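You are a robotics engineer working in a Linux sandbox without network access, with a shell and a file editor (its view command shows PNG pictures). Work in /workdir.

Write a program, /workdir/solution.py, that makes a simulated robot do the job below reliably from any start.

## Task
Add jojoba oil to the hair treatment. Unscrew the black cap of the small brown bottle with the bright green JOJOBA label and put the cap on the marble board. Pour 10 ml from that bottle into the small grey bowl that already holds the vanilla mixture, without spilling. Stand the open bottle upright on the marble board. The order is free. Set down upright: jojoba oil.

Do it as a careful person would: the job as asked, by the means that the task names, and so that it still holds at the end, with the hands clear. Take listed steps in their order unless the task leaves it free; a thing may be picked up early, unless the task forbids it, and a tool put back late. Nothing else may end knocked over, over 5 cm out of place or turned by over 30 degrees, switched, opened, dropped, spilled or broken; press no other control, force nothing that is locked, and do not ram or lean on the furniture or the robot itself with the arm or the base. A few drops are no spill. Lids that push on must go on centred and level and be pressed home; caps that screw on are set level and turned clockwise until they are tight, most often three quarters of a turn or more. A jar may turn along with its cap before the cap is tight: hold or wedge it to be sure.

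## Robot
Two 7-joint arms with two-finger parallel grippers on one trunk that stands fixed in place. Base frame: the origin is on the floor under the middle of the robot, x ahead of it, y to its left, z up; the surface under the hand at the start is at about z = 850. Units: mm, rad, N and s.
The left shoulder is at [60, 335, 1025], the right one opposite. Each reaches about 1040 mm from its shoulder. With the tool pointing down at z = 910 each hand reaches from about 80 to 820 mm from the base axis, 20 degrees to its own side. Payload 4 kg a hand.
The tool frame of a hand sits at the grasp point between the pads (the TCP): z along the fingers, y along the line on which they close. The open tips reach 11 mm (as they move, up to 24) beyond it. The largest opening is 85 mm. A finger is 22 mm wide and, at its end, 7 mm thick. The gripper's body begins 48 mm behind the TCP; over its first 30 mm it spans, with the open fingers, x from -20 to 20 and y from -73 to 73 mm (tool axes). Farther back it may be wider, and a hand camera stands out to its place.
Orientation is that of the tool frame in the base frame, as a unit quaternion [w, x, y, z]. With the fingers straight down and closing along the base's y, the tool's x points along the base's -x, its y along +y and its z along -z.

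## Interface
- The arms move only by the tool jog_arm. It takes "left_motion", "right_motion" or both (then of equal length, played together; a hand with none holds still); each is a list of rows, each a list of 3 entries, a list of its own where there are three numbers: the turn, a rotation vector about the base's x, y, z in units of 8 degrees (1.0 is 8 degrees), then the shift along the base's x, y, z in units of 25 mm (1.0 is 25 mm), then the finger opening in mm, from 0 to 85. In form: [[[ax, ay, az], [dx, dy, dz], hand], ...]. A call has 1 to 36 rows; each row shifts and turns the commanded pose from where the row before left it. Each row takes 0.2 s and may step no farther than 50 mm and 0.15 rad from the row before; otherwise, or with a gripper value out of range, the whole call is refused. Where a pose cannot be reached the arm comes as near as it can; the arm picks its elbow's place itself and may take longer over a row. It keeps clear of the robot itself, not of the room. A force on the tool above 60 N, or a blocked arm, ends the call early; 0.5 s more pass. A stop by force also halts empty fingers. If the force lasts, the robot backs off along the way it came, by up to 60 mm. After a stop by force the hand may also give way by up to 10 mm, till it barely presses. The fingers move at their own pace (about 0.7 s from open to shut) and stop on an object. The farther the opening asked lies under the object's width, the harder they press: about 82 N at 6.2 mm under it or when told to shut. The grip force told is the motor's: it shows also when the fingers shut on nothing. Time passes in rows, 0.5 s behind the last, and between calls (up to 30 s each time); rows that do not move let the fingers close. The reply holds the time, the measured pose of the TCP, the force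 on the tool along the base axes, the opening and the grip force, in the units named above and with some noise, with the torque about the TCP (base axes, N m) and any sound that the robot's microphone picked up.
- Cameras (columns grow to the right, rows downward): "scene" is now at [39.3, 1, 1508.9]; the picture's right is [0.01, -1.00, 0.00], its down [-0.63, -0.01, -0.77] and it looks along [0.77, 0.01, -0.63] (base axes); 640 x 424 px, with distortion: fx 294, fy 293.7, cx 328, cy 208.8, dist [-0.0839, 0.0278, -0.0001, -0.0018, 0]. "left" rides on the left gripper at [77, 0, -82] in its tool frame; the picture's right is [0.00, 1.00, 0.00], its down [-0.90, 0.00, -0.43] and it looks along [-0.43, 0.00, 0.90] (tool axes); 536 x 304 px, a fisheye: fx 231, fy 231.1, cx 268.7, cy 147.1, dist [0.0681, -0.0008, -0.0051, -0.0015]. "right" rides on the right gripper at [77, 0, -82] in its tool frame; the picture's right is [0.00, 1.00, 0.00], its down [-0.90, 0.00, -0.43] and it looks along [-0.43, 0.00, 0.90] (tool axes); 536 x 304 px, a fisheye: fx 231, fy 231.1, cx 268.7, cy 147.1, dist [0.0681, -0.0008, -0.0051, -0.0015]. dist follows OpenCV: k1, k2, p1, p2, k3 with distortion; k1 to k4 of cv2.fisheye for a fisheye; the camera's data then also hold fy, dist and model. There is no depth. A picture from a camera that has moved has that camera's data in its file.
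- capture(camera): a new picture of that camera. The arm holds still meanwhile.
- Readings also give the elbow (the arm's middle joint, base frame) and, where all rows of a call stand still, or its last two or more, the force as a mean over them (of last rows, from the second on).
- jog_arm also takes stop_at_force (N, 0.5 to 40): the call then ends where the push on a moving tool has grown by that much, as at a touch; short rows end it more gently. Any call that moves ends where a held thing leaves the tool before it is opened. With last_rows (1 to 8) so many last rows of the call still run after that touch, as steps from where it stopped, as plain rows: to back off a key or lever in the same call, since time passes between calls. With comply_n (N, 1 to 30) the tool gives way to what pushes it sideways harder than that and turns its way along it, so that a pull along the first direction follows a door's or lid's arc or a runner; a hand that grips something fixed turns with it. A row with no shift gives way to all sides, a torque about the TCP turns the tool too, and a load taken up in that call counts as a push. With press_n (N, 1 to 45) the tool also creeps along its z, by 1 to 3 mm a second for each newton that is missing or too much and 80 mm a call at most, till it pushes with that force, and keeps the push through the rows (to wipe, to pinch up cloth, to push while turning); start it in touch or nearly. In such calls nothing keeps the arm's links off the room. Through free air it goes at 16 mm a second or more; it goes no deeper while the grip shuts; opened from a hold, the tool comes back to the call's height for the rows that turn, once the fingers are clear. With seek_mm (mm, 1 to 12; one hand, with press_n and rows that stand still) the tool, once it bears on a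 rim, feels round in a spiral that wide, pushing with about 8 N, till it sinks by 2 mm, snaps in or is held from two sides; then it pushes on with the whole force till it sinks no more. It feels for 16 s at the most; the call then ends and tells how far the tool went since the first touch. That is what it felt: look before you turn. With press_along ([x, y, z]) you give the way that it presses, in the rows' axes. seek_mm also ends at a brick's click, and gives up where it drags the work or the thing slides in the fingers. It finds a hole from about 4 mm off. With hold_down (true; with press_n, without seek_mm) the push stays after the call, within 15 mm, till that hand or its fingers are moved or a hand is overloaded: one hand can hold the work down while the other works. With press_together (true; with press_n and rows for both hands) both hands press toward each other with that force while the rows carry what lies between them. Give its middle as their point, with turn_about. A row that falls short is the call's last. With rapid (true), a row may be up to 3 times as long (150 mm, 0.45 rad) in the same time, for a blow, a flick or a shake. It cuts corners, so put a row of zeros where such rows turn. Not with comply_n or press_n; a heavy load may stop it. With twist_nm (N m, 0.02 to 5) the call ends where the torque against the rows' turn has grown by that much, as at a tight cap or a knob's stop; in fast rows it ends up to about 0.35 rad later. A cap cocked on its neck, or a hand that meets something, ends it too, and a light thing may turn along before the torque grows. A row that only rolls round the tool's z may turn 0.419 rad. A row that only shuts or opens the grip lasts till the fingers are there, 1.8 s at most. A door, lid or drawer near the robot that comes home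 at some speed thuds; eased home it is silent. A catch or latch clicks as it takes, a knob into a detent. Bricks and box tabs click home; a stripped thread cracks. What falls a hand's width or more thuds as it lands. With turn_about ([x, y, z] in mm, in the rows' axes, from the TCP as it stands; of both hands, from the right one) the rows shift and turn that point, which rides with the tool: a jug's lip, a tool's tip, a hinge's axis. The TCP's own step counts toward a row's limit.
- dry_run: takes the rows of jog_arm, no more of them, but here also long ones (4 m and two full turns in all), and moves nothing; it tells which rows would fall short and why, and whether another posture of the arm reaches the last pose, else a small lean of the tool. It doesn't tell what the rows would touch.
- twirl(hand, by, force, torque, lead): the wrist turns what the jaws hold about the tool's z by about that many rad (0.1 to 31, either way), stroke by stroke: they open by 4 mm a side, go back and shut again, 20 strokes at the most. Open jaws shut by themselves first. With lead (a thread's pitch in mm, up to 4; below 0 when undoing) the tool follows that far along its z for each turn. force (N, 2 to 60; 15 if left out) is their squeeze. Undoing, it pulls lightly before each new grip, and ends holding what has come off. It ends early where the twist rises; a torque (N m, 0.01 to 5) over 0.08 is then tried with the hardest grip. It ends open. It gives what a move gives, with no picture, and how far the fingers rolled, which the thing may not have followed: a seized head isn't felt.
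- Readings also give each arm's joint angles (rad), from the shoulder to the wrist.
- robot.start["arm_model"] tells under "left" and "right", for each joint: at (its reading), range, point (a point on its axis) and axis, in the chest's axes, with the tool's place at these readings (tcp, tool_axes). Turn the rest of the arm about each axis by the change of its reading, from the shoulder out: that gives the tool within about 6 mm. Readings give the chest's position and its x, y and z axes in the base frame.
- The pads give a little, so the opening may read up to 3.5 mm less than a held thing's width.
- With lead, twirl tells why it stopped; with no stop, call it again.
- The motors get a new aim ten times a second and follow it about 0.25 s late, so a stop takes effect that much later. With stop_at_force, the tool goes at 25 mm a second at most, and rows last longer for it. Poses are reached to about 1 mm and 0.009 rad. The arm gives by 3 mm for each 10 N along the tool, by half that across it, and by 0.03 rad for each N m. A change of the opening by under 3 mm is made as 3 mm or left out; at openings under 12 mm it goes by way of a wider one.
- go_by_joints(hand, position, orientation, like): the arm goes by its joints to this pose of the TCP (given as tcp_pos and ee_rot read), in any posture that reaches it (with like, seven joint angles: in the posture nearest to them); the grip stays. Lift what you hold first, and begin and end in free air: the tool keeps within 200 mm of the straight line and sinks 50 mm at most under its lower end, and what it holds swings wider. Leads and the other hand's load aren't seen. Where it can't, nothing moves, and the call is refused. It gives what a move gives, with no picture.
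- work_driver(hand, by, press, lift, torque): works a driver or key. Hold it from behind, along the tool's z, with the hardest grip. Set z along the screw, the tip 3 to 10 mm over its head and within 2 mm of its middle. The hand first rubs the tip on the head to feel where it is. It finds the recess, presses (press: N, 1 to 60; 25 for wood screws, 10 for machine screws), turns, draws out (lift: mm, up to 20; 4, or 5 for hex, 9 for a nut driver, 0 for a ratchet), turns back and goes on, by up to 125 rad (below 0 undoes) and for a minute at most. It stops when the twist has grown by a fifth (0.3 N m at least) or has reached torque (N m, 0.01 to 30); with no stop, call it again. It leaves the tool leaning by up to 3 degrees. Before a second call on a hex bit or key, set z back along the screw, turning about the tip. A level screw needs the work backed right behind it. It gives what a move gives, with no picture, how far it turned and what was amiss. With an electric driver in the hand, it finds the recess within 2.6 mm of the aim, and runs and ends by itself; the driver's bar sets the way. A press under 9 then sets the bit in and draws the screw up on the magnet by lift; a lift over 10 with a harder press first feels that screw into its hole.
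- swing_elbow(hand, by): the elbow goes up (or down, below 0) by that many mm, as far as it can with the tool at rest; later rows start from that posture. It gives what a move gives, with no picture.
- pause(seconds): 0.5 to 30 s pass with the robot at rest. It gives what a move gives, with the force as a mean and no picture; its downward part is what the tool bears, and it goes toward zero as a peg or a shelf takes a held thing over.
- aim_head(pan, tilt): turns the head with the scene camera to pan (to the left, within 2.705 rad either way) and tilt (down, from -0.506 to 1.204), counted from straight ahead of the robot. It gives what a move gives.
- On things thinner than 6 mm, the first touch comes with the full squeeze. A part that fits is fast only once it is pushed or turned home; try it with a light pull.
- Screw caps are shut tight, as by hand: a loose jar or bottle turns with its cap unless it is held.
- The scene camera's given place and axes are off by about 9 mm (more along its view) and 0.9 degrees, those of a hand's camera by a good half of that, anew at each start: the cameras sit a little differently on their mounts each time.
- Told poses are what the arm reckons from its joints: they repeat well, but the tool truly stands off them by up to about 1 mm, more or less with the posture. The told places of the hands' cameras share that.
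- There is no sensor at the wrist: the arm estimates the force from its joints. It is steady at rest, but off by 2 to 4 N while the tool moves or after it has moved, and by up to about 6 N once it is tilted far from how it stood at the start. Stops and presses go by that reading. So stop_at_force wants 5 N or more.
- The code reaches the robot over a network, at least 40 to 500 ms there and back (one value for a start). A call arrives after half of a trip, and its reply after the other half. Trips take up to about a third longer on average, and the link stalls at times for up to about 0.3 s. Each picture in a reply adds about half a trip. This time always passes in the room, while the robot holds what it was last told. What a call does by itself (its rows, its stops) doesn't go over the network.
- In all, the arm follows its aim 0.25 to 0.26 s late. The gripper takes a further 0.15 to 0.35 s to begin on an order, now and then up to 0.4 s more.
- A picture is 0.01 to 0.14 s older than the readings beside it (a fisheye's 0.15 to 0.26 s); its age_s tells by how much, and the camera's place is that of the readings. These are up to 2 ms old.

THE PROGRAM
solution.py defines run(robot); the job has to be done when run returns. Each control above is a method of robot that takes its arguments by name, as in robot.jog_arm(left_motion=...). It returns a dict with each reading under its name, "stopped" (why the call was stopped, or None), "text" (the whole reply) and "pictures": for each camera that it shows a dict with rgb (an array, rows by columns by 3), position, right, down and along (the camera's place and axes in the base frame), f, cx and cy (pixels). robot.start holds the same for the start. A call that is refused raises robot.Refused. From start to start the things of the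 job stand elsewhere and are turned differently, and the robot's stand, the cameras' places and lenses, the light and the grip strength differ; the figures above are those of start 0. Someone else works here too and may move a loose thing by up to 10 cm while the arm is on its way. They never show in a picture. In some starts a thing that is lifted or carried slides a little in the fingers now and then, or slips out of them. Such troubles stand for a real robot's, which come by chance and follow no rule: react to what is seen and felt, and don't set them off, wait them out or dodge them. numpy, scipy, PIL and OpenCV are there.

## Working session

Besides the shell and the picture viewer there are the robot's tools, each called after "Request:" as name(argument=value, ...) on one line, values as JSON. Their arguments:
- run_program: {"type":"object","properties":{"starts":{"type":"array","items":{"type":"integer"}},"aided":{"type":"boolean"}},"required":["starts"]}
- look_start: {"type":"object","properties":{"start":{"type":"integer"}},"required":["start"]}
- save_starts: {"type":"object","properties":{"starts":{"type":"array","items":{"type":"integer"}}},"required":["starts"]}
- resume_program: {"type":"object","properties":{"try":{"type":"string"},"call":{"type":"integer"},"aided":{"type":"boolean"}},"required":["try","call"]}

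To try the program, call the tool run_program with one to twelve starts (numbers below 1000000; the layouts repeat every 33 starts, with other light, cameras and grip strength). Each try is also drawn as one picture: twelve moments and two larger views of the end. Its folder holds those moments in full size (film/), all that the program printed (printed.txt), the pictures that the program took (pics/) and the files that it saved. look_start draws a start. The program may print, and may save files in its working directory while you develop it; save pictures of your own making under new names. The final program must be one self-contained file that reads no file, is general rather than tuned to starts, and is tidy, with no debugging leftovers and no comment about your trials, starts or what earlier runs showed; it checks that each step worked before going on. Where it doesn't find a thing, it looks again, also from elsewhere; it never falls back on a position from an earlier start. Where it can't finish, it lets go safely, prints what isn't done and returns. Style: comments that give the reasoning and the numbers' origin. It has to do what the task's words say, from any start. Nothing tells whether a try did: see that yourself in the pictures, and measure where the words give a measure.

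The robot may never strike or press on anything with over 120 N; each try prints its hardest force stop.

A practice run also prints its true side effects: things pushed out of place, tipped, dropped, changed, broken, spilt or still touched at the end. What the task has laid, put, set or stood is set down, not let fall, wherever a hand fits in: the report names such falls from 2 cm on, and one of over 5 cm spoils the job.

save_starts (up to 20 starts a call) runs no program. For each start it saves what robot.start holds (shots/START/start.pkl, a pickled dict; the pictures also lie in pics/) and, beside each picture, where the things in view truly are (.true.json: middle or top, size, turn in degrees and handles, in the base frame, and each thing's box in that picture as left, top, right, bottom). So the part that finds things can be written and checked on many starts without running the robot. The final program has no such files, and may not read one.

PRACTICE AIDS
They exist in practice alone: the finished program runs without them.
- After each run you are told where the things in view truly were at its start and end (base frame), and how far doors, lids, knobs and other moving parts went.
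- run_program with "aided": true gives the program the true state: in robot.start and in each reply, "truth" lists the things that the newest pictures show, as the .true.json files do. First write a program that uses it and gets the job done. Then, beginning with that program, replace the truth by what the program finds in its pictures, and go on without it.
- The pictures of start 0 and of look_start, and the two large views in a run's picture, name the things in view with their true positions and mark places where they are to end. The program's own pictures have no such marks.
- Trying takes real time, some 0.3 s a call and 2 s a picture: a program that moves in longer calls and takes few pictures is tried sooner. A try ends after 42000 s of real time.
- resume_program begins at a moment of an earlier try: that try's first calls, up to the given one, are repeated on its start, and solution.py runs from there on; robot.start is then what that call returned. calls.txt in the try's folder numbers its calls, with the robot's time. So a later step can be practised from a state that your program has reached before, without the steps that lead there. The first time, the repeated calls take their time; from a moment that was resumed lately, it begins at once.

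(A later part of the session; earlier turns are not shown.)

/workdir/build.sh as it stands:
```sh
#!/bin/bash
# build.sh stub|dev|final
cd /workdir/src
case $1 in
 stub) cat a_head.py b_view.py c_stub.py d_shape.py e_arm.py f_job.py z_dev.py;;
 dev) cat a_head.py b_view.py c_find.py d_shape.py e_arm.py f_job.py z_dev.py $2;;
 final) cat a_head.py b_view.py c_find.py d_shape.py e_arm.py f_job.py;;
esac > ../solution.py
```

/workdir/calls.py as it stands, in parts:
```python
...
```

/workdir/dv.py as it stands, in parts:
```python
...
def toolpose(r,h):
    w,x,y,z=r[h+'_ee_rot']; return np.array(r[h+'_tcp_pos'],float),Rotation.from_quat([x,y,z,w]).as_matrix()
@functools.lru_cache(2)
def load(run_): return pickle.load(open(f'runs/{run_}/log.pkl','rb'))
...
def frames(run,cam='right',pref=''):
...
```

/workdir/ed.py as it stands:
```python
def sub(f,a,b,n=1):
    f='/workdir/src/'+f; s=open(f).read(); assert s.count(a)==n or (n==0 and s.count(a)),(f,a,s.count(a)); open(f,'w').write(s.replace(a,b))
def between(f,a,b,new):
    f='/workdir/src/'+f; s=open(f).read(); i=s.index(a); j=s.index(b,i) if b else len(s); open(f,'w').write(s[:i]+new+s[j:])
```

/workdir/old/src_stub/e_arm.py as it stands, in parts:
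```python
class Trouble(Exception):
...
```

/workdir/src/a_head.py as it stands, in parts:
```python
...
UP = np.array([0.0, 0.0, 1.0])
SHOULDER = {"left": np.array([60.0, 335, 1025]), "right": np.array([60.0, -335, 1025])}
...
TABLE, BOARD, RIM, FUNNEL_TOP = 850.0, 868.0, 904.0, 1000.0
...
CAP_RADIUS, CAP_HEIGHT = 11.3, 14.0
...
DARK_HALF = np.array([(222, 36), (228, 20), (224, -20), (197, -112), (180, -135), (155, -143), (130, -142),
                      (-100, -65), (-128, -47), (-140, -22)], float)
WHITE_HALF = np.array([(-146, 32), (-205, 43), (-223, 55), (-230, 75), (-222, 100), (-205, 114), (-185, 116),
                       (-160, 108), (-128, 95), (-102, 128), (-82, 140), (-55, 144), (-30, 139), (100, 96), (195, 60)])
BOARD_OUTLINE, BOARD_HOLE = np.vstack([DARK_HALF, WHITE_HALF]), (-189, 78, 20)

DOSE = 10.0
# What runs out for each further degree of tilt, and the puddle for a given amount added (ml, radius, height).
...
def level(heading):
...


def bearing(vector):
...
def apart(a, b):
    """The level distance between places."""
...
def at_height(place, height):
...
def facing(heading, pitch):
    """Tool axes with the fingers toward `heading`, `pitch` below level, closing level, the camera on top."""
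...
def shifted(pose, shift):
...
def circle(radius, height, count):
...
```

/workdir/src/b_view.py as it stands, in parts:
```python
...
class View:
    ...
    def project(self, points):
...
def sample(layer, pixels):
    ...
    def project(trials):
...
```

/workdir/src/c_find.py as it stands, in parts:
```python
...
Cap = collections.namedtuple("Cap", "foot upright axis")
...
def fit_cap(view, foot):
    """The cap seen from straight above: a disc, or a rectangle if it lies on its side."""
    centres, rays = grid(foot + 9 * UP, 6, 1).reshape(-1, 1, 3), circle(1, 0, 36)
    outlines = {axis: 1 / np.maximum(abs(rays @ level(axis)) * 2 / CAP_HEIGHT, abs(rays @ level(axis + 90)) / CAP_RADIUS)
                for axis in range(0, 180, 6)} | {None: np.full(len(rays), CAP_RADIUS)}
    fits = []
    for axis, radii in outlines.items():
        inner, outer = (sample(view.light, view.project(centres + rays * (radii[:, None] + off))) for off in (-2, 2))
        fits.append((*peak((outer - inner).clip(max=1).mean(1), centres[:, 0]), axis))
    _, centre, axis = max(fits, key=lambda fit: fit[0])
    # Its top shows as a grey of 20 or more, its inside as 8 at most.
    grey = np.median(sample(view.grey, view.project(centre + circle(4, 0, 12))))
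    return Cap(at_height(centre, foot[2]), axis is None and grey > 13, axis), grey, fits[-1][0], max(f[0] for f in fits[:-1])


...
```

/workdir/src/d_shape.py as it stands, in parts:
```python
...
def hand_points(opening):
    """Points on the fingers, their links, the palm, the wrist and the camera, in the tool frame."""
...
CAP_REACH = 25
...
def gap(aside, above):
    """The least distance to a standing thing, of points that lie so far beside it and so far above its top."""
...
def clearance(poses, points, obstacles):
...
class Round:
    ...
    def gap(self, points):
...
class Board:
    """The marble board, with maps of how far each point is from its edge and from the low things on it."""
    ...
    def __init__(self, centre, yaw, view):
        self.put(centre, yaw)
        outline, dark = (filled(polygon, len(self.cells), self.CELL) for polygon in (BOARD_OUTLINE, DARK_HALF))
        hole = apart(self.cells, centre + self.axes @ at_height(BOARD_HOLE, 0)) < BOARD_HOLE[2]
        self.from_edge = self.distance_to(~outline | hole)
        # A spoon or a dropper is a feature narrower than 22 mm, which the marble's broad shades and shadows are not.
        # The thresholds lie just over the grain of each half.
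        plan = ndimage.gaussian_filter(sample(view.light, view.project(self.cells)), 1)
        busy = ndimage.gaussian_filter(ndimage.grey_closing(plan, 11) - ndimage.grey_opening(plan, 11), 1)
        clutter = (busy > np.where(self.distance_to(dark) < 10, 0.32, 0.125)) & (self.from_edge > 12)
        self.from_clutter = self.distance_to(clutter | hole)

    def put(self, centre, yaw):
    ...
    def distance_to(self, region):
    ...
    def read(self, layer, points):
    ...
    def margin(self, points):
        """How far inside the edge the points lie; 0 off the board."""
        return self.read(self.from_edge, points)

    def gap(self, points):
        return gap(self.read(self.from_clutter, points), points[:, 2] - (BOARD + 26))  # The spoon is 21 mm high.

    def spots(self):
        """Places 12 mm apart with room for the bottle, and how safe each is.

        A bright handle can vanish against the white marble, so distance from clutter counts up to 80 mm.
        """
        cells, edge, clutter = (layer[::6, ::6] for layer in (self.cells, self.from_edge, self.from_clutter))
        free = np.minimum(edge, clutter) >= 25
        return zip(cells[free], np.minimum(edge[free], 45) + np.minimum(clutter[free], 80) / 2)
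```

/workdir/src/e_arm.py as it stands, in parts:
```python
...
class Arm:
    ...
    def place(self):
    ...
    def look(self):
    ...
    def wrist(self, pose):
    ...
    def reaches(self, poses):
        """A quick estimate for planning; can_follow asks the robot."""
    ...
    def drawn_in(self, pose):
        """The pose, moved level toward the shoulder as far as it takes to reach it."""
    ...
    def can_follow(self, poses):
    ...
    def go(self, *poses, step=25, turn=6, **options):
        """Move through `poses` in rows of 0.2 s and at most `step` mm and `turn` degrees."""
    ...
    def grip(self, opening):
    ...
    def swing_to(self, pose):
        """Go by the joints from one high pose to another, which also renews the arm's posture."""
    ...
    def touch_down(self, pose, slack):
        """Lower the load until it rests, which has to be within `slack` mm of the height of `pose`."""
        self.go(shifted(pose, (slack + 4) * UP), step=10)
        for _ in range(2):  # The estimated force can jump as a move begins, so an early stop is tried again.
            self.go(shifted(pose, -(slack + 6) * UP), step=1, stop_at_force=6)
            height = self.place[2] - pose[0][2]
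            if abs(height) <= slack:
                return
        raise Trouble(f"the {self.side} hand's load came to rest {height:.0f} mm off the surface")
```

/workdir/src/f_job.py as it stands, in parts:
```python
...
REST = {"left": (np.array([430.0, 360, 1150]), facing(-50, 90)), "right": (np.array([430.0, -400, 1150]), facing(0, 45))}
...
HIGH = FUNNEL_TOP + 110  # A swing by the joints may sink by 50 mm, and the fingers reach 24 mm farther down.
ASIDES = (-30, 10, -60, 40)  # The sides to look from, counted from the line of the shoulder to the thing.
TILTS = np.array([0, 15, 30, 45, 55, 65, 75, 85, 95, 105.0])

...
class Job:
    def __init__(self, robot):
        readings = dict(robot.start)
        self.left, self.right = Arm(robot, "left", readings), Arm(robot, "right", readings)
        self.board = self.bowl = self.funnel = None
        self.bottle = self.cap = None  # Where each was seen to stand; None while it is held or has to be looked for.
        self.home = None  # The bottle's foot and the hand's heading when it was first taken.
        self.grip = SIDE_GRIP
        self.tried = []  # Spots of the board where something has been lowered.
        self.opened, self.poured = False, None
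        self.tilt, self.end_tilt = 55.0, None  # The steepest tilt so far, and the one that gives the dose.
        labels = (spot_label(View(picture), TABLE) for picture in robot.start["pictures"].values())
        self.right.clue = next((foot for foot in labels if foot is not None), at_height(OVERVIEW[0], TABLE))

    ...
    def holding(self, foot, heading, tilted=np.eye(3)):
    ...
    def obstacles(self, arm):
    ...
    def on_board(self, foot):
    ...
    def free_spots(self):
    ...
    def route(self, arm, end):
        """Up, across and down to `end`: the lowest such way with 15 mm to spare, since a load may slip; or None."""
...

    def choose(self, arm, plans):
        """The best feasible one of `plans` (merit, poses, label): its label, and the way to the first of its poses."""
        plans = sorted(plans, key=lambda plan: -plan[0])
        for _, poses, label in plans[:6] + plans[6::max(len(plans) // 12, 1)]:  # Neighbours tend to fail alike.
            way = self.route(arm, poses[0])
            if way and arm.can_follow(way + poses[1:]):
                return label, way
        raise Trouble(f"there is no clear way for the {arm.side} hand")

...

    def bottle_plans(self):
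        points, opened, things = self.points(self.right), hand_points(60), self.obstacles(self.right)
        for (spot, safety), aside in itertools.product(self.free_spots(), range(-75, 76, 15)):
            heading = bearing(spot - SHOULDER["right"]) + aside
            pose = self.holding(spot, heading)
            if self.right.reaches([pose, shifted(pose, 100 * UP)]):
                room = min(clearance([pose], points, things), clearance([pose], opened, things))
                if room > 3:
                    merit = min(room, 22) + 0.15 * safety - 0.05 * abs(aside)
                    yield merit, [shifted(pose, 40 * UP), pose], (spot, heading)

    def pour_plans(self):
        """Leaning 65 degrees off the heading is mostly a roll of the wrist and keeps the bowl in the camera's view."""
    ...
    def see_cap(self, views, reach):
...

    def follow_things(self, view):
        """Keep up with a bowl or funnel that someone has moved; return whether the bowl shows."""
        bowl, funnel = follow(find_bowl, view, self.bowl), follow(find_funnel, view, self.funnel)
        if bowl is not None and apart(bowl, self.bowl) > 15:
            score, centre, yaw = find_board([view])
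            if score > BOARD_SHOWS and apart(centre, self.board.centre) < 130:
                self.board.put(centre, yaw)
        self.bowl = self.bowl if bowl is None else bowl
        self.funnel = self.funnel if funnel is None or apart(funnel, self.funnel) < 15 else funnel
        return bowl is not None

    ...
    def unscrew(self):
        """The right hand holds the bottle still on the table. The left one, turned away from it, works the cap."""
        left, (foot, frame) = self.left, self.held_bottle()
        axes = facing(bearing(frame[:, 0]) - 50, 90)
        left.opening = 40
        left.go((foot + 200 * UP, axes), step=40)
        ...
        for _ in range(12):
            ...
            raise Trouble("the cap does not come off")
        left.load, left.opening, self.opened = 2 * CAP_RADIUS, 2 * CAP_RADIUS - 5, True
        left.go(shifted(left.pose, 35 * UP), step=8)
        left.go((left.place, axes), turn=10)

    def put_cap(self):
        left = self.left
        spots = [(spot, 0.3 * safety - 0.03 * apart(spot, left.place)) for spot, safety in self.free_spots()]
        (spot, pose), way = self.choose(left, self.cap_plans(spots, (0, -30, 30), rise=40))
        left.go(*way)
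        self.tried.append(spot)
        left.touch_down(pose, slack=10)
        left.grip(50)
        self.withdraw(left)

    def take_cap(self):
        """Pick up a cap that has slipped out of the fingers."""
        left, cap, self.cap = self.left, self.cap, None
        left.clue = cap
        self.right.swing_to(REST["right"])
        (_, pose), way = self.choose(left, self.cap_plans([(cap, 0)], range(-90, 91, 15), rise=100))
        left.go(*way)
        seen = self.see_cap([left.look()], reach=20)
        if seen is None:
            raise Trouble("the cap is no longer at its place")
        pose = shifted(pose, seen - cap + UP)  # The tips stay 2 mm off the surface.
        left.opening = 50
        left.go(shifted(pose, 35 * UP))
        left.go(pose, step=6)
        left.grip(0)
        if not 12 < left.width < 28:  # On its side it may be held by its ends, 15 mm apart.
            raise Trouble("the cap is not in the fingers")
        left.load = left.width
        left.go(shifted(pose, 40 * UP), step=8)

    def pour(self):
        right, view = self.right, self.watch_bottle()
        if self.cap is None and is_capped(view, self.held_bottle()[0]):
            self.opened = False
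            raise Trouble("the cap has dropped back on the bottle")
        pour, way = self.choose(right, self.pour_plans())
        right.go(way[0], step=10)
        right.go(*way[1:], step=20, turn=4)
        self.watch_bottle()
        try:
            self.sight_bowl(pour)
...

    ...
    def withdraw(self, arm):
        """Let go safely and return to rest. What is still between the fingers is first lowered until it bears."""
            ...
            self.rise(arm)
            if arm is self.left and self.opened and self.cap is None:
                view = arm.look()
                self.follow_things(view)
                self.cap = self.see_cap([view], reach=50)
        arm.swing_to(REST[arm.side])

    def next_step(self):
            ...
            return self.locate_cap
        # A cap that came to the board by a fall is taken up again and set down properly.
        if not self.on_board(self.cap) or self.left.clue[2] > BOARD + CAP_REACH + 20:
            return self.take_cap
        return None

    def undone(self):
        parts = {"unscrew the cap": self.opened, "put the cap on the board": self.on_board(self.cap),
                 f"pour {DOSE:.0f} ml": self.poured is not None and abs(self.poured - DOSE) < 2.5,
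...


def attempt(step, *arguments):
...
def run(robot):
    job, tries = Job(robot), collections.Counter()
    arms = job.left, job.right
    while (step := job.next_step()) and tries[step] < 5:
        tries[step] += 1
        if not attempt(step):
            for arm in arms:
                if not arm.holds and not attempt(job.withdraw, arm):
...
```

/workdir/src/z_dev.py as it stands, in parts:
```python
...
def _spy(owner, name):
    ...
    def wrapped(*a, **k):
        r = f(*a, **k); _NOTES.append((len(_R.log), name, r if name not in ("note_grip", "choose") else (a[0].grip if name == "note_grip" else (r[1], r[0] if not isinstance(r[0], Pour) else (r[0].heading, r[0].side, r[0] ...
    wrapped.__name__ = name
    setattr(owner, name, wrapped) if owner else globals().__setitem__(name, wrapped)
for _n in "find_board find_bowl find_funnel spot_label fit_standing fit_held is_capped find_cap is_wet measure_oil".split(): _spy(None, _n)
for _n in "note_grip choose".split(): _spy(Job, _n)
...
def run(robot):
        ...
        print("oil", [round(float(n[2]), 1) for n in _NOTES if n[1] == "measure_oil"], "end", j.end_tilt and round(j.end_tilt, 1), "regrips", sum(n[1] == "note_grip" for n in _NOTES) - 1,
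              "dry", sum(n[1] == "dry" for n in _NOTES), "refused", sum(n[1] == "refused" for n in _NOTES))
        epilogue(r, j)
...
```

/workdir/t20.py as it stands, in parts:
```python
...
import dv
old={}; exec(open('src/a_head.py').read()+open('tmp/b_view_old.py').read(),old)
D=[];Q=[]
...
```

```bash
cd /workdir && cp -r src old/src_ctx4 && cat > p1.py <<'EOF'
from ed import *
sub('c_find.py','''    # Its top shows as a grey of 20 or more, its inside as 8 at most.
    grey = np.median(sample(view.grey, view.project(centre + circle(4, 0, 12))))
    return Cap(at_height(centre, foot[2]), axis is None and grey > 13, axis), grey, fits[-1][0], max(f[0] for f in fits[:-1])
''','''    # Its top shows as a grey of 16 to 29, its inside as 4 at most.
    grey = np.median(sample(view.grey, view.project(centre + circle(4, 0, 12))))
    return Cap(at_height(centre, foot[2]), axis is None and grey > 9, axis)
''')
sub('d_shape.py','''        self.from_edge = self.distance_to(~outline | hole)
''','''        self.from_edge = self.distance_to(~outline | hole) - self.distance_to(outline)
''')
sub('d_shape.py','''        """How far inside the edge the points lie; 0 off the board."""''','''        """How far inside the edge the points lie; below 0 off the board."""''')
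sub('d_shape.py','''        return gap(self.read(self.from_clutter, points), points[:, 2] - (BOARD + 26))  # The spoon is 21 mm high.
''','''        from_side = np.min(-self.margin(points), where=points[:, 2] < BOARD - 5, initial=np.inf)
        from_things = gap(self.read(self.from_clutter, points), points[:, 2] - (BOARD + 26))  # The spoon is 21 mm high.
        return min(from_side, from_things)
''')
sub('e_arm.py','''        for _ in range(2):  # The estimated force can jump as a move begins, so an early stop is tried again.
            self.go(shifted(pose, -(slack + 6) * UP), step=1, stop_at_force=6)
            height = self.place[2] - pose[0][2]
            if abs(height) <= slack:
''','''        for highest in (slack / 2, slack):  # The estimated force can jump, so an early stop is tried again.
            self.go(shifted(pose, -(slack + 6) * UP), step=1, stop_at_force=6)
            height = self.place[2] - pose[0][2]
            if -slack <= height <= highest:
''')
sub('f_job.py','''TILTS = np.array(''','''# The left hand's pitches at the cap. The flatter it is, the farther it reaches; at FLAT its body just clears the table.
FLAT = 35
PITCHES = (FLAT, 46, 50, 56, 62, 70, 80, 90, 105, 115)
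TILTS = np.array(''')
sub('f_job.py','''        self.tried = []  # Spots of the board where something has been lowered.
''','''        self.tried = []  # Spots of the board where something has been lowered.
        # For the held cap: the hand's pitch at which it is to be let go, and whether it is upright then.
        self.cap_pitch, self.cap_upright = 90, True
        self.cap_laid = self.cap_checked = False
''')
between('f_job.py','    def choose(self, arm, plans):','    def bottle_plans(self):','''    def choose(self, arm, *choices):
        """The best feasible plan (merit, poses, label) of the first choice with one: its label and the way there."""
        for plans in choices:
            plans = sorted(plans, key=lambda plan: -plan[0])
            for _, poses, label in plans[:6] + plans[6::max(len(plans) // 12, 1)]:  # Neighbours tend to fail alike.
                way = self.route(arm, poses[0])
                if way and arm.can_follow(way + poses[1:]):
                    return label, way
        raise Trouble(f"there is no clear way for the {arm.side} hand")

    def cap_plans(self, spots, asides, best, within, rise):
        """Poses of the left hand with the cap at one of `spots`, and its pitch `within` so much of `best`."""
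        points, things = hand_points(44), self.obstacles(self.left)
        for (spot, merit), pitch, aside in itertools.product(spots, PITCHES, asides):
            # A flat hand comes only from the robot's side, where nothing stands under the wrist.
            if abs(pitch - best) > within or pitch < 50 and abs(aside) > 45:
                continue
            heading = bearing(spot - SHOULDER["left"]) + aside
            axes, cos, sin = facing(heading, pitch), np.cos(np.radians(pitch)), np.sin(np.radians(pitch))
            # A leaning hand is raised by its fingers' half width, and goes on to cover the cap's middle again.
            pose = spot - CAP_REACH * axes[:, 2] + 11 * abs(cos) * UP + 10 * sin * cos * level(heading), axes
            if self.left.reaches([pose, shifted(pose, 40 * UP)]) and (room := clearance([pose], points, things)) > 3:
                above, awkward = self.left.drawn_in(shifted(pose, rise * UP)), 6 * abs(pitch - best) + abs(aside)
                yield merit + min(room, 25) - 0.05 * awkward, [above, pose], (spot, pitch, pose)

''')
sub('f_job.py','''                    merit = min(room, 22) + 0.15 * safety - 0.05 * abs(aside)
''','''                    merit = min(room, 22) + 0.15 * safety - 0.05 * abs(aside)
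                    if not self.on_board(self.cap):  # Leave it the spots that the left hand can reach.
                        merit += 0.1 * apart(spot, SHOULDER["left"])
''')
sub('f_job.py','''    def follow_things(self, view):''','''    def look_down_on_cap(self):
        """With the fingers 48 degrees down, the camera is straight over the tool's point and sees what is under it."""
        left = self.left
        left.swing_to((at_height(left.clue, HIGH), facing(bearing(left.clue - SHOULDER["left"]), 48)))
        view = left.look()
        self.follow_things(view)
        self.cap = self.see_cap([view], reach=50)
        return view

    def follow_things(self, view):''')
between('f_job.py','    def put_cap(self):','    def pour(self):','''    def put_cap(self):
        """On the board if the cap is upright and the arm reaches there; else on the table, to take it anew."""
        left = self.left
        board = [(spot, 0.3 * safety - 0.03 * apart(spot, left.place)) for spot, safety in self.free_spots()]
        table = [(self.home[0] + away * level(90), -0.03 * away) for away in (0, 40, 80, 120)]
        table = [(spot, merit) for spot, merit in table if self.board.margin(spot) < -45]
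        # Let go on its edge, it falls back from 28 degrees with a wide margin; from 44 it can tip over.
        plans = (self.cap_plans(spots, (0, -30, 30), self.cap_pitch, within=28, rise=40)
                 for spots in ([board, table] if self.cap_upright else [table]))
        (spot, _, pose), way = self.choose(left, *plans)
        left.go(*way)
        self.tried.append(spot)
        left.touch_down(pose, slack=18)  # It may have slid to the very tips.
        left.grip(44)
        left.clue, self.cap_laid = spot, True
        self.withdraw(left)

    def check_cap(self):
        """The cap has to be upright on the board, and set down there rather than fallen. Else it is taken up again."""
        self.right.swing_to(REST["right"])
        self.left.clue = self.cap
        view = self.look_down_on_cap()
        if self.cap is None or apart(self.cap, self.left.clue) > 20:
            raise Trouble("the cap is no longer at its place")
        cap = fit_cap(view, self.cap)
        self.cap_checked = cap.upright and self.cap_laid and self.on_board(cap.foot)
        if self.cap_checked:
            self.left.swing_to(REST["left"])
        else:
            self.take_cap(cap)

    def take_cap(self, cap):
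        """An upright cap is taken at a lean, from which it can be set down near or far.

        A tipped one is taken with the hand flat and let go with the fingers pointing down and back, which rolls it by
        a quarter turn; three of these right it at the worst. Where a flat hand has no room, it is just carried clear.
        """
        left, best = self.left, 56 if cap.upright else FLAT
        asides = range(-90, 91, 15)
        if cap.axis is not None:  # The fingers close across its round.
            asides = [(cap.axis - bearing(cap.foot - SHOULDER["left"]) + 90) % 180 - 90]
        (_, pitch, pose), way = self.choose(left, self.cap_plans([(cap.foot, 0)], asides, best, 90 - best, rise=100))
        left.go(*way)
        view = left.look()
        foot, self.cap, self.cap_laid = self.see_cap([view], reach=30), None, False
        if foot is None or apart(foot, cap.foot) > 10:
            raise Trouble("the cap is no longer at its place")
        pose = shifted(pose, fit_cap(view, foot).foot - cap.foot + UP)  # The tips stay 2 mm off the surface.
        left.opening = 44
        left.go(shifted(pose, 35 * UP))
        left.go(pose, step=6)
        left.grip(0)
        if not 11 < left.width < 28:  # It may also be held by its ends.
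            raise Trouble("the cap is not in the fingers")
        left.load, self.cap_upright = left.width, cap.upright
        self.cap_pitch = pitch + 90 * (pitch == FLAT and not cap.upright)
        self.tried = [spot for spot in self.tried if apart(spot, foot) > 50]
        left.go(shifted(pose, 40 * UP), step=8)

''')
sub('f_job.py','''        left.load, left.opening, self.opened = 2 * CAP_RADIUS, 2 * CAP_RADIUS - 5, True
''','''        left.load, left.opening, self.opened = 2 * CAP_RADIUS, 2 * CAP_RADIUS - 5, True
        self.cap_pitch, self.cap_upright = 90, True
''')
sub('f_job.py','''        # For the held cap: the hand's pitch at which it is to be let go, and whether it is upright then.
        self.cap_pitch, self.cap_upright = 90, True
''','''        self.cap_pitch = self.cap_upright = None  # The hand's pitch for letting go of it, and how it was when taken.
''')
sub('f_job.py','''            if arm is self.left and self.opened and self.cap is None:
                view = arm.look()
                self.follow_things(view)
                self.cap = self.see_cap([view], reach=50)
''','''            if arm is self.left and self.opened:
                self.look_down_on_cap()
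''')
sub('f_job.py','''        # A cap that came to the board by a fall is taken up again and set down properly.
        if not self.on_board(self.cap) or self.left.clue[2] > BOARD + CAP_REACH + 20:
            return self.take_cap
        return None
''','''        return None if self.cap_checked else self.check_cap
''')
sub('f_job.py','''"put the cap on the board": self.on_board(self.cap),''','''"set the cap upright on the board": self.cap_checked,''')
sub('f_job.py','''    job, tries = Job(robot), collections.Counter()
    arms = job.left, job.right
    while (step := job.next_step()) and tries[step] < 5:
        tries[step] += 1
        if not attempt(step):
''','''    job, failures = Job(robot), collections.Counter()
    arms = job.left, job.right
    for _ in range(40):  # Nine steps do the job if nothing goes wrong.
        step = job.next_step()
        if step is None or failures[step] == 5:
            break
        if not attempt(step):
            failures[step] += 1
''')
sub('z_dev.py','is_capped find_cap is_wet','is_capped find_cap fit_cap is_wet')
sub('z_dev.py','''"refused", sum(n[1] == "refused" for n in _NOTES))''','''"refused", sum(n[1] == "refused" for n in _NOTES),
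              "pitches", [n[2][1][1] for n in _NOTES if n[1] == "choose" and len(n[2][1]) == 3 and np.ndim(n[2][1][2][0]) == 1])''')
EOF
python p1.py && ./build.sh dev && python -c "import solution" && python - <<'EOF'
import json,glob,numpy as np
rows={}
for d in sorted(glob.glob('/workdir/shots/*')):
    f=glob.glob(d+'/**/*scene*.true.json',recursive=True)
    if not f: continue
    T=json.load(open(f[0])); T=T if isinstance(T,list) else T.get('things',T)
    J=[t for t in T if t['name']=='jojoba oil bottle']
    if not J: continue
    for t in T:
        rows.setdefault(t['name'],[]).append([*(np.array(t['centre'])-J[0]['centre'])[:2],t['centre'][2]+t['size'][2]/2])
for k,v in rows.items():
    v=np.array(v); print(k,len(v),v.min(0).round(),v.max(0).round())
EOF
```

```text
Traceback (most recent call last):
  File "<stdin>", line 10, in <module>
KeyError: 'size'
```

```bash
cd /workdir && python - <<'EOF'
import json,glob,numpy as np
rows={}
for d in sorted(glob.glob('/workdir/shots/*')):
    T={}
    for f in glob.glob(d+'/**/*.true.json',recursive=True):
        X=json.load(open(f)); X=X if isinstance(X,list) else X.get('things',X)
        for t in X:
            if 'size' in t and 'centre' in t: T[t['name']]=t
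    if 'jojoba oil bottle' not in T: continue
    J=T['jojoba oil bottle']
    for t in T.values():
        rows.setdefault(t['name'],[]).append([*(np.array(t['centre'])-J['centre'])[:2],t['centre'][2]+t['size'][2]/2])
for k,v in rows.items():
    v=np.array(v); print(k,len(v),v.min(0).round(),v.max(0).round())
EOF
```

```text
jojoba oil bottle 33 [  0.   0. 932.] [  0.   0. 932.]
marble board 33 [   2. -349.  868.] [377. -21. 868.]
small mixing bowl 33 [  22. -402.  904.] [326. -26. 904.]
bottle cap 33 [  0.   0. 932.] [230. 350. 947.]
funnel 18 [ -41. -399. 1001.] [ 303. -122. 1001.]
vanilla extract bottle 15 [175. 260. 944.] [175. 260. 944.]
cobalt dropper bottle 12 [ -35. -394.  946.] [ 290. -117.  946.]
tablespoon measure 12 [ -25. -398.  882.] [249.   6. 882.]
dropper 10 [ -84. -456.  914.] [264.  63. 914.]
```

Request:
run_program(starts=[47,51])

```text
start 47: the program crashed; ended at 297 s after 121 calls; force stops 0; side effects: none; picture: runs/018_start47/film.png
truly, at the start (base frame, mm): jojoba oil bottle middle [600.0, 80.0, 891.0], turned -90.0 degrees; marble board middle [956.0, -97.0, 859.0], turned -79.0 degrees; small mixing bowl middle [905.0, -111.0, 886.0], turned -79.0 degrees; bottle cap middle [600.0, 80.0, 928.0], turned -90.0 degrees
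truly, at the end (base frame, mm): jojoba oil bottle middle [1012.0, 10.0, 909.0], turned -88.0 degrees; marble board middle [956.0, -97.0, 859.0], turned -79.0 degrees; small mixing bowl middle [905.0, -111.0, 886.0], turned -78.0 degrees; bottle cap middle [775.0, 340.0, 940.0], turned -72.0 degrees; vanilla extract bottle middle [775.0, 340.0, 897.0], turned -72.0 degrees; right table drawer middle [608.0, -450.0, 751.0], slid to 0.0 (shut 0.0, open 320.0)
truly, parts that move: left bulb wall of the serum bottle slides from 0 (shut) to 4 (open) mm: -0 at the start, -0 to -0 on the way, -0 at the end; left table drawer slides from 0 (shut) to 320 (open) mm: 0 at the start, 0 to 0 on the way, 0 at the end; right bulb wall of the blue bottle slides from 0 (shut) to 4 (open) mm: -0 at the start, -0 to -0 on the way, -0 at the end; left bulb wall of the blue bottle slides from 0 (shut) to 4 (open) mm: -0 at the start, -0 to -0 on the way, -0 at the end; right table drawer slides from 0 (shut) to 320 (open) mm: 0 at the start, 0 to 0 on the way, 0 at the end; right bulb wall of the serum bottle slides from 0 (shut) to 4 (open) mm: -0 at the start, -0 to -0 on the way, -0 at the end
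The puddle shows 10.8 ml of oil.
All is done.
oil [0.0, 10.8] end 89.6 regrips 1 dry 0 refused 0 pitches [90, 56, 50]
Traceback (most recent call last):
  File "solution.py", line 1229, in run
    _pickle.dump(r.log, open("log.pkl", "wb")); _pickle.dump(_NOTES, open("notes.pkl", "wb"))
                                                ~~~~~~~~~~~~^^^^^^^^^^^^^^^^^^^^^^^^^^^^^^^^^
_pickle.PicklingError: Can't pickle <class '<run_path>.Cap'>: import of module '<run_path>' failed

start 51: the program crashed; ended at 240 s after 97 calls; force stops 0; side effects: none; picture: runs/018_start51/film.png
truly, at the start (base frame, mm): jojoba oil bottle middle [550.0, 80.0, 891.0], turned -90.0 degrees; marble board middle [687.0, -234.0, 859.0], turned 7.0 degrees; small mixing bowl middle [698.0, -286.0, 886.0], turned 7.0 degrees; bottle cap middle [550.0, 80.0, 928.0], turned -90.0 degrees
truly, at the end (base frame, mm): jojoba oil bottle middle [683.0, -159.0, 909.0], turned -86.0 degrees; marble board middle [687.0, -234.0, 859.0], turned 7.0 degrees; small mixing bowl middle [698.0, -286.0, 886.0], turned 7.0 degrees; bottle cap middle [725.0, 340.0, 940.0], turned -72.0 degrees; vanilla extract bottle middle [725.0, 340.0, 897.0], turned -72.0 degrees; bottle cap middle [745.0, 515.0, 925.0], turned -65.0 degrees; funnel middle [804.0, -312.0, 963.0], turned -3.0 degrees; teaspoon measure middle [708.0, -535.0, 852.0], turned -8.0 degrees; bottle cap middle [780.0, 430.0, 925.0], turned -78.0 degrees; bottle cap middle [623.0, -143.0, 875.0], turned -37.0 degrees; right table drawer middle [558.0, -450.0, 751.0], slid to 0.0 (shut 0.0, open 320.0); left table drawer middle [559.0, 250.0, 751.0], slid to 0.0 (shut 0.0, open 320.0); half-teaspoon measure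 middle [704.0, -587.0, 852.0], turned -2.0 degrees; peppermint oil bottle middle [745.0, 515.0, 889.0], turned -65.0 degrees; rosemary oil bottle middle [780.0, 430.0, 889.0], turned -78.0 degrees
truly, parts that move: left bulb wall of the serum bottle slides from 0 (shut) to 4 (open) mm: -0 at the start, -0 to -0 on the way, -0 at the end; left table drawer slides from 0 (shut) to 320 (open) mm: 0 at the start, 0 to 0 on the way, 0 at the end; right bulb wall of the serum bottle slides from 0 (shut) to 4 (open) mm: -0 at the start, -0 to -0 on the way, -0 at the end; right bulb wall of the blue bottle slides from 0 (shut) to 4 (open) mm: -0 at the start, -0 to -0 on the way, -0 at the end; right table drawer slides from 0 (shut) to 320 (open) mm: 0 at the start, 0 to 0 on the way, 0 at the end
The puddle shows 9.6 ml of oil.
All is done.
oil [0.0, 9.6] end 88.6 regrips 0 dry 0 refused 0 pitches [80]
Traceback (most recent call last):
  File "solution.py", line 1229, in run
    _pickle.dump(r.log, open("log.pkl", "wb")); _pickle.dump(_NOTES, open("notes.pkl", "wb"))
                                                ~~~~~~~~~~~~^^^^^^^^^^^^^^^^^^^^^^^^^^^^^^^^^
_pickle.PicklingError: Can't pickle <class '<run_path>.Cap'>: import of module '<run_path>' failed
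```

```bash
cd /workdir && python - <<'EOF'
from ed import *
sub('z_dev.py','''_NOTES.append((len(_R.log), name, r if name not in''','''_NOTES.append((len(_R.log), name, tuple(r) if name == "fit_cap" else r if name not in''')
EOF
./build.sh dev && python calls.py 018_start47 88 121 | cut -c1-150
```

```text
88 jog put_bottle>touch_down r [1008.3, 8.3, 917.3] h20 p20 w31.4 F[5.7, 2.2, -2.5] 
89 jog put_bottle>touch_down r [1008.5, 8.7, 905.2] h20 p20 w31.4 F[5.0, 2.5, -1.0] stopped in row 17 (right hand): the force on the tool change
90 jog put_bottle r [1008.5, 8.5, 905.0] h20 p20 w60.3 F[5.6, 2.2, -1.9] 
91 jog put_bottle>rise r [1007.9, 7.6, 965.4] h20 p20 w60.3 F[6.0, 2.2, -2.9] 
92 jog put_bottle>rise r [989.8, 1.8, 1110.3] h20 p21 w60.3 F[5.4, 0.9, -2.5] 
93 jog put_bottle>rise r [989.8, 2.0, 1109.7] h20 p21 w85.1 F[5.2, 0.9, -2.3] 
94 go_ locate_bottle>view_of r [771.2, 51.0, 1108.7] h-10 p44 w85.1 F[3.9, -0.1, -2.8] 
95 cap locate_bottle>view_of right
96 go_ check_cap r [430.1, -400.2, 1150.1] h0 p45 w85.1 F[3.7, 1.0, -1.2] 
97 go_ check_cap>look_down_on_cap l [602.2, 200.1, 1110.3] h-14 p48 w85.1 F[-0.4, 1.6, -2.2] 
98 cap check_cap>look_down_on_cap left
99 dry check_cap>take_cap>choose 
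100 jog check_cap>take_cap l [593.6, 201.9, 976.2] h-14 p56 w85.1 F[0.2, -2.1, -1.0] 
101 cap check_cap>take_cap left
102 jog check_cap>take_cap l [593.1, 202.3, 913.6] h-14 p56 w44.4 F[-0.8, -0.2, -2.6] 
103 jog check_cap>take_cap l [592.6, 201.1, 877.4] h-14 p56 w44.4 F[0.3, -0.5, -3.1] 
104 jog check_cap>take_cap l [592.7, 201.1, 877.9] h-14 p56 w21.8 F[0.4, -0.6, -3.0] 
105 jog check_cap>take_cap l [592.1, 201.3, 918.1] h-14 p56 w21.8 F[-1.1, 0.7, -3.2] 
106 dry put_cap>choose 
107 jog put_cap l [898.0, -16.1, 932.8] h-22 p50 w21.8 F[-0.4, 1.0, -3.0] 
108 jog put_cap>touch_down l [898.0, -15.9, 916.4] h-23 p50 w21.8 F[-0.7, 1.5, -2.9] 
109 jog put_cap>touch_down l [898.2, -15.9, 898.3] h-23 p50 w21.8 F[-1.4, 0.0, 0.6] stopped in row 23 (left hand): the force on the tool changed
110 jog put_cap l [898.2, -15.9, 898.2] h-23 p50 w43.7 F[-1.2, 0.1, -0.2] 
111 jog put_cap>withdraw l [898.2, -15.9, 898.3] h-23 p50 w71.8 F[-1.2, 0.3, -0.2] 
112 jog put_cap>withdraw>rise l [851.5, 3.8, 928.2] h-23 p50 w71.8 F[-1.4, 1.7, -1.9] 
113 jog put_cap>withdraw>rise l [841.8, 8.4, 1109.5] h-23 p50 w71.8 F[-2.4, 0.2, -3.0] 
114 jog put_cap>withdraw>rise l [841.8, 8.1, 1109.7] h-23 p50 w85.1 F[-2.2, 0.1, -2.2] 
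115 go_ put_cap>withdraw>look_down_on_cap l [852.5, 3.9, 1109.6] h-23 p48 w85.1 F[1.4, 0.4, -3.1] 
116 cap put_cap>withdraw>look_down_on_cap left
117 go_ put_cap>withdraw l [429.7, 360.1, 1150.1] h-50 p90 w85.1 F[0.8, -1.7, 0.8] 
118 go_ check_cap r [430.4, -400.2, 1150.1] h0 p45 w85.1 F[3.6, 1.2, -2.8] 
119 go_ check_cap>look_down_on_cap l [853.2, 5.4, 1109.9] h-22 p48 w85.1 F[-1.6, 1.1, -3.1] 
120 cap check_cap>look_down_on_cap left
121 go_ check_cap l [429.3, 360.2, 1150.6] h-50 p90 w85.1 F[0.6, -2.9, -1.6] 
```

View /workdir/runs/018_start47/film.png

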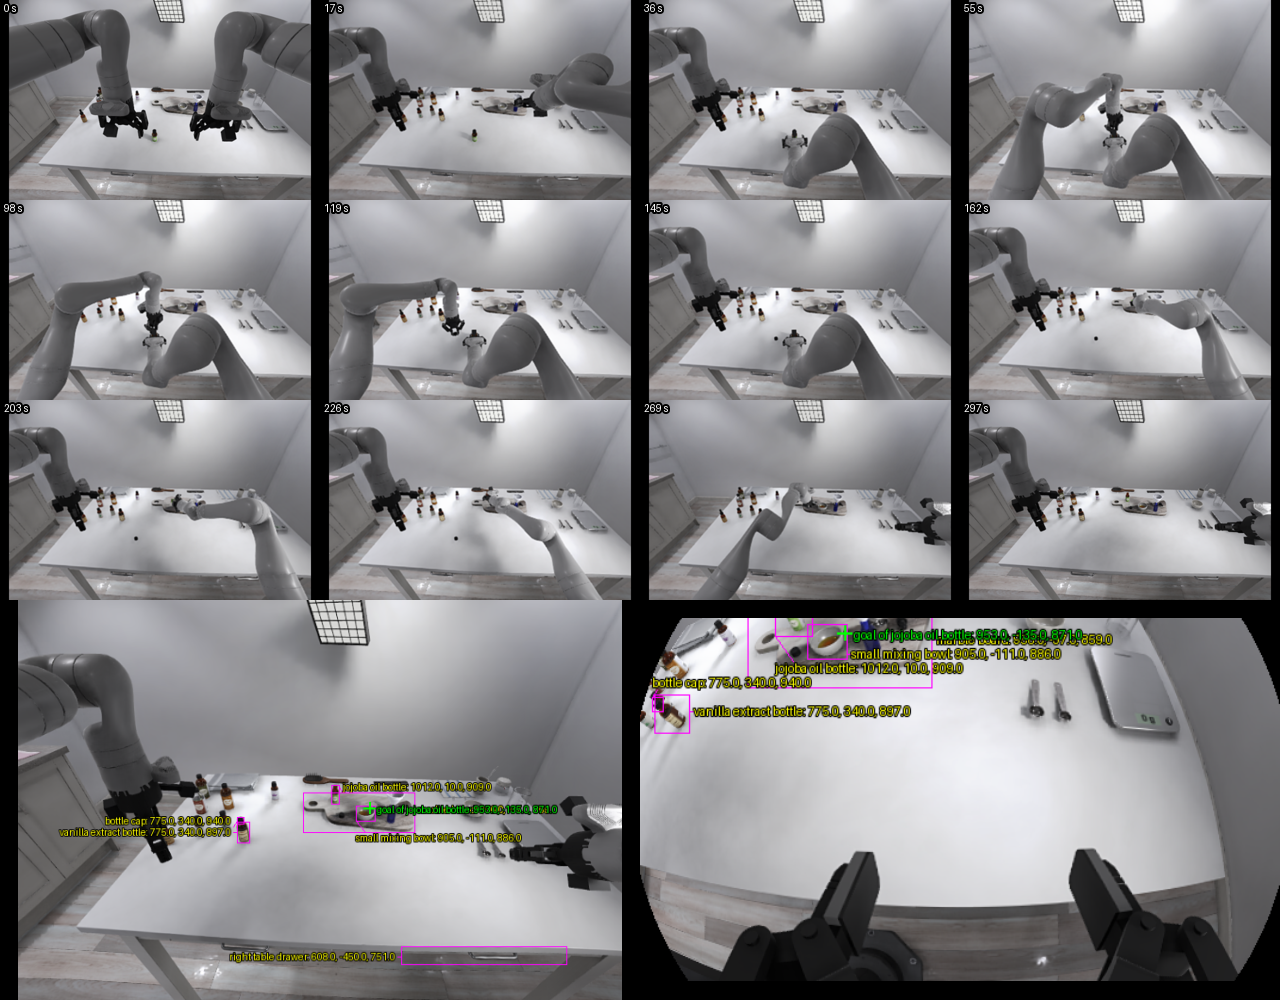

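```bash
cd /workdir && grep -rl -i goal shots start0 runs/018_start47 --include=*.json --include=*.txt 2>/dev/null | head -5; ls start0/pics runs/018_start47 | head -30; python - <<'EOF'
import json,glob
f=sorted(glob.glob('/workdir/shots/*/**/*scene*.true.json',recursive=True))[3]
X=json.load(open(f)); print(f, json.dumps(X)[:1500])
EOF
```

```text
runs/018_start47:
calls.txt
film
film.png
log.pkl
notes.pkl
pics
printed.txt
solution.py

start0/pics:
000_left.json
000_left.png
000_right.json
000_right.png
000_scene.json
000_scene.png
/workdir/shots/11/pics/000_scene.true.json {"time_s": 0.0, "things": [{"name": "jojoba oil bottle", "centre": [500.0, 130.0, 891.0], "size": [34.0, 34.0, 82.0], "yaw": -90.0, "tilt": 0, "foot_top_z": [850.0, 932.0], "box": [259, 149, 276, 176]}, {"name": "marble board", "centre": [555.0, -128.0, 859.0], "size": [462.0, 289.0, 18.0], "yaw": -3.0, "tilt": 0, "foot_top_z": [850.0, 868.0], "box": [317, 84, 434, 238]}, {"name": "small mixing bowl", "centre": [556.0, -182.0, 886.0], "size": [75.0, 73.0, 36.0], "yaw": -3.0, "tilt": 0, "foot_top_z": [868.0, 904.0], "box": [388, 126, 422, 156]}, {"name": "bottle cap", "centre": [500.0, 130.0, 928.0], "size": [23.0, 22.0, 14.0], "yaw": -90.0, "tilt": 0, "foot_top_z": [920.0, 935.0], "box": [259, 142, 270, 155]}, {"name": "bottle cap", "centre": [675.0, 390.0, 940.0], "size": [23.0, 22.0, 14.0], "yaw": -72.0, "tilt": 0, "foot_top_z": [933.0, 947.0]}, {"name": "left table drawer", "centre": [509.0, 300.0, 751.0], "handles": [[313.0, 300.0, 765.0]], "moves": "slides", "axis": [-1.0, 0.0, 0.0], "now": 0.0, "shut_open": [0.0, 320.0], "box": [163, 253, 302, 262]}, {"name": "funnel", "centre": [656.0, -226.0, 963.0], "size": [82.0, 69.0, 76.0], "yaw": -13.0, "tilt": 0, "foot_top_z": [925.0, 1000.0], "box":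 [411, 70, 444, 95]}, {"name": "vanilla extract bottle", "centre": [675.0, 390.0, 897.0], "size": [39.0, 39.0, 94.0], "yaw": -72.0, "tilt": 0, "foot_top_z": [850.0, 944.0], "box": [160, 96, 185, 122]}, {"name": "cobalt dropper bottle", "centre": [651.0, -225.0, 907.0], "size": [32.0,
```

View /workdir/runs/018_start51/film.png

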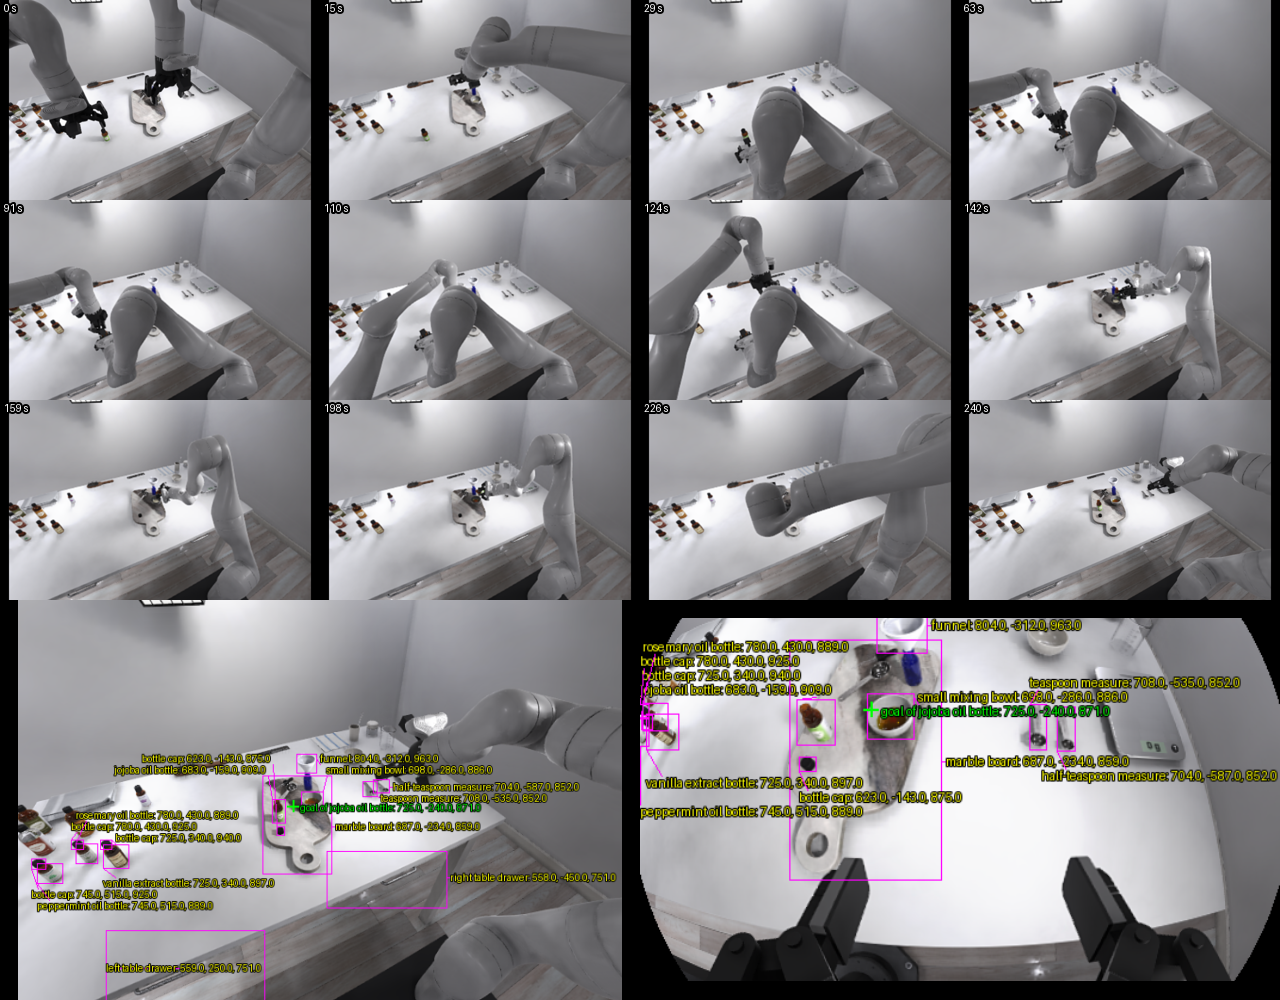

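```bash
cd /workdir && python - <<'EOF'
from ed import *
between('d_shape.py','    def spots(self):',None,'''    def spots(self):
        """Places 12 mm apart on the board's body with room for the bottle, and how safe each is.

        A spoon's bright handle can vanish against the white marble, so distance from clutter counts up to 80 mm.
        """
        cells, edge, clutter = (layer[::6, ::6] for layer in (self.cells, self.from_edge, self.from_clutter))
        outward = apart(cells, self.centre + self.axes @ BOARD_MIDDLE)
        free = (np.minimum(edge, clutter) >= 25) & (outward < 140)
        return zip(cells[free], (np.minimum(edge, 45) + np.minimum(clutter, 80) / 2 - outward / 5)[free])
''')
sub('a_head.py','''BOARD_OUTLINE, BOARD_HOLE = np.vstack([DARK_HALF, WHITE_HALF]), (-189, 78, 20)
''','''BOARD_OUTLINE, BOARD_HOLE = np.vstack([DARK_HALF, WHITE_HALF]), (-189, 78, 20)
BOARD_MIDDLE = (38, -5, 0)  # Without the handle.
''')
sub('f_job.py','merit += 0.1 * apart(spot, SHOULDER["left"])','merit += 0.05 * apart(spot, SHOULDER["left"])')
EOF
cat > t45.py <<'EOF'
# offline planner check on all layouts
from dv import *
import time,sys
class Fake:
    def __init__(s,r): s.start=load(r)[0][3]
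def setpose(arm,pose):
    x,y,z,w=Rotation.from_matrix(pose[1]).as_quat(); arm.readings.update({arm.side+'_tcp_pos':pose[0],arm.side+'_ee_rot':[w,x,y,z]})
Arm.can_follow=lambda s,p:True
class Stop(Exception): pass
got=[]; ch=Job.choose
def choose(s,*a): got.append(ch(s,*a)); raise Stop
Job.choose=choose
def plan(f,*a):
    try: f(*a)
    except Stop: return got[-1]
r='018_start51'; sv=[v for v in frames(r) if v.tag.startswith('survey')]
board=Board(np.array([687.,-234,BOARD]),7,sv[1]); j0=Job(Fake(r))
import copy
for n in range(int(sys.argv[1]),33,int(sys.argv[2])):
    T={}
    for f in glob.glob(f'shots/{n}/pics/*.true.json'):
        for t in json.load(open(f))['things']: T.setdefault(t['name'],t)
    B=T['marble board']; bc=at_height(B['centre'],BOARD); j=copy.copy(j0); j.tried=[]
    board.put(bc,B['yaw']); j.board=board; j.bowl=at_height(T['small mixing bowl']['centre'],RIM-1); j.funnel=bc+board.axes@[101.1,-91.4,0]
    J=at_height(T['jojoba oil bottle']['centre'],TABLE); h=bearing(J-SHOULDER['right'])-30; j.home=J,h
    setpose(j.right,j.holding(J,h)); j.right.load=32; setpose(j.left,(J+134*UP,facing(h-50,90))); j.left.load=22.6
    loc=lambda q:str(((q-bc)@board.axes)[:2].round().astype(int).tolist()).replace(' ','')
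    j.cap_pitch,j.cap_upright=90,True; out=f'{n:2} '
    try:
        (spot,p,pose),way=plan(j.put_cap); j.tried.append(spot); j.cap=spot; out+=f'cap {loc(spot) if spot[2]>860 else "table"} p{p}'
        setpose(j.left,REST['left']); j.left.load=None
        pour,way=plan(j.choose,j.right,j.pour_plans()); out+=f' pour {pour.heading:.0f} {pour.side}'
        setpose(j.right,pour.pose(0)); (b,hd),way=plan(j.put_bottle); out+=f' put {loc(b)} h{hd:.0f}'; j.tried.append(b)
        if spot[2]<860:
            j.bottle=b; j.right.load=None; setpose(j.right,REST['right']); j.cap=None; j.left.load=22; setpose(j.left,(spot+65*UP,facing(-14,56))); j.cap_pitch=56
            (spot,p,pose),way=plan(j.put_cap); out+=f' cap {loc(spot) if spot[2]>860 else "table"} p{p}'
    except Trouble as e: out+=' !! '+str(e)
    print(out,flush=True)
EOF
nproc; (python t45.py 0 2 > tmp/a.txt 2>&1 & python t45.py 1 2 > tmp/b.txt 2>&1; wait); cat tmp/a.txt tmp/b.txt | sort -n
```

```text
2
 0 cap [-92,-32] p62 pour -73 -65 put [16,76] h69
 1 cap [-8,76] p80 pour 50 65 put [52,64] h15
 2 cap [64,64] p80 pour 53 65 put [16,40] h9
 3 cap [-56,64] p62 pour -45 -65 put [4,64] h-5
 4 cap [-20,88] p70 pour 44 65 put [40,64] h9
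 5 cap [40,64] p80 pour 58 65 put [-80,28] h4
 6 cap [-92,-8] p62 pour -65 -65 put [-80,64] h-27
 7 cap [-92,-20] p70 pour -36 -65 put [-80,64] h4
 8 cap [-92,-8] p70 pour -60 -65 put [-80,64] h-22
 9 cap [-8,76] p70 pour 48 65 put [52,64] h12
10 cap [52,64] p70 pour 54 65 put [-8,64] h8
11 cap [28,64] p90 pour -39 -65 put [-20,88] h32
12 cap [64,52] p80 pour 109 65 put [4,64] h13
13 cap [40,64] p80 pour 115 65 put [-20,64] h18
14 cap table p90 pour -31 -65 put [-92,16] h-10 cap [-80,-44] p50
15 cap [-44,76] p90 pour -35 -65 put [16,76] h7
16 cap [-92,-8] p62 pour -59 -65 put [-80,52] h-24
17 cap [-92,-8] p62 pour -48 -65 put [-80,64] h10
18 cap [-56,88] p80 pour -42 -65 put [4,64] h15
19 cap [4,76] p70 pour -40 -65 put [-68,28] h13
20 cap [64,64] p80 pour 64 65 put [4,64] h20
21 cap [40,64] p70 pour 55 65 put [-20,64] h9
22 cap [40,64] p90 pour 73 65 put [-20,64] h31
23 cap [-92,4] p70 pour -60 -65 put [-20,76] h80
24 cap [-32,88] p70 pour -43 -65 put [28,76] h14
25 cap [-80,28] p80 pour -34 -65 put [-32,76] h22
26 cap [40,64] p90 pour 75 65 put [-20,64] h32
27 cap [-92,-20] p70 pour -47 -65 put [-32,100] h55
28 cap [40,64] p80 pour 59 65 put [-44,52] h9
29 cap table p90 pour -44 -65 put [52,64] h-37 cap [-68,40] p56
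30 cap [28,64] p90 pour -59 -65 put [-32,64] h-18
31 cap [-80,28] p80 pour -25 -65 put [-32,76] h30
32 cap [-92,4] p80 pour -68 -65 put [16,76] h72
```

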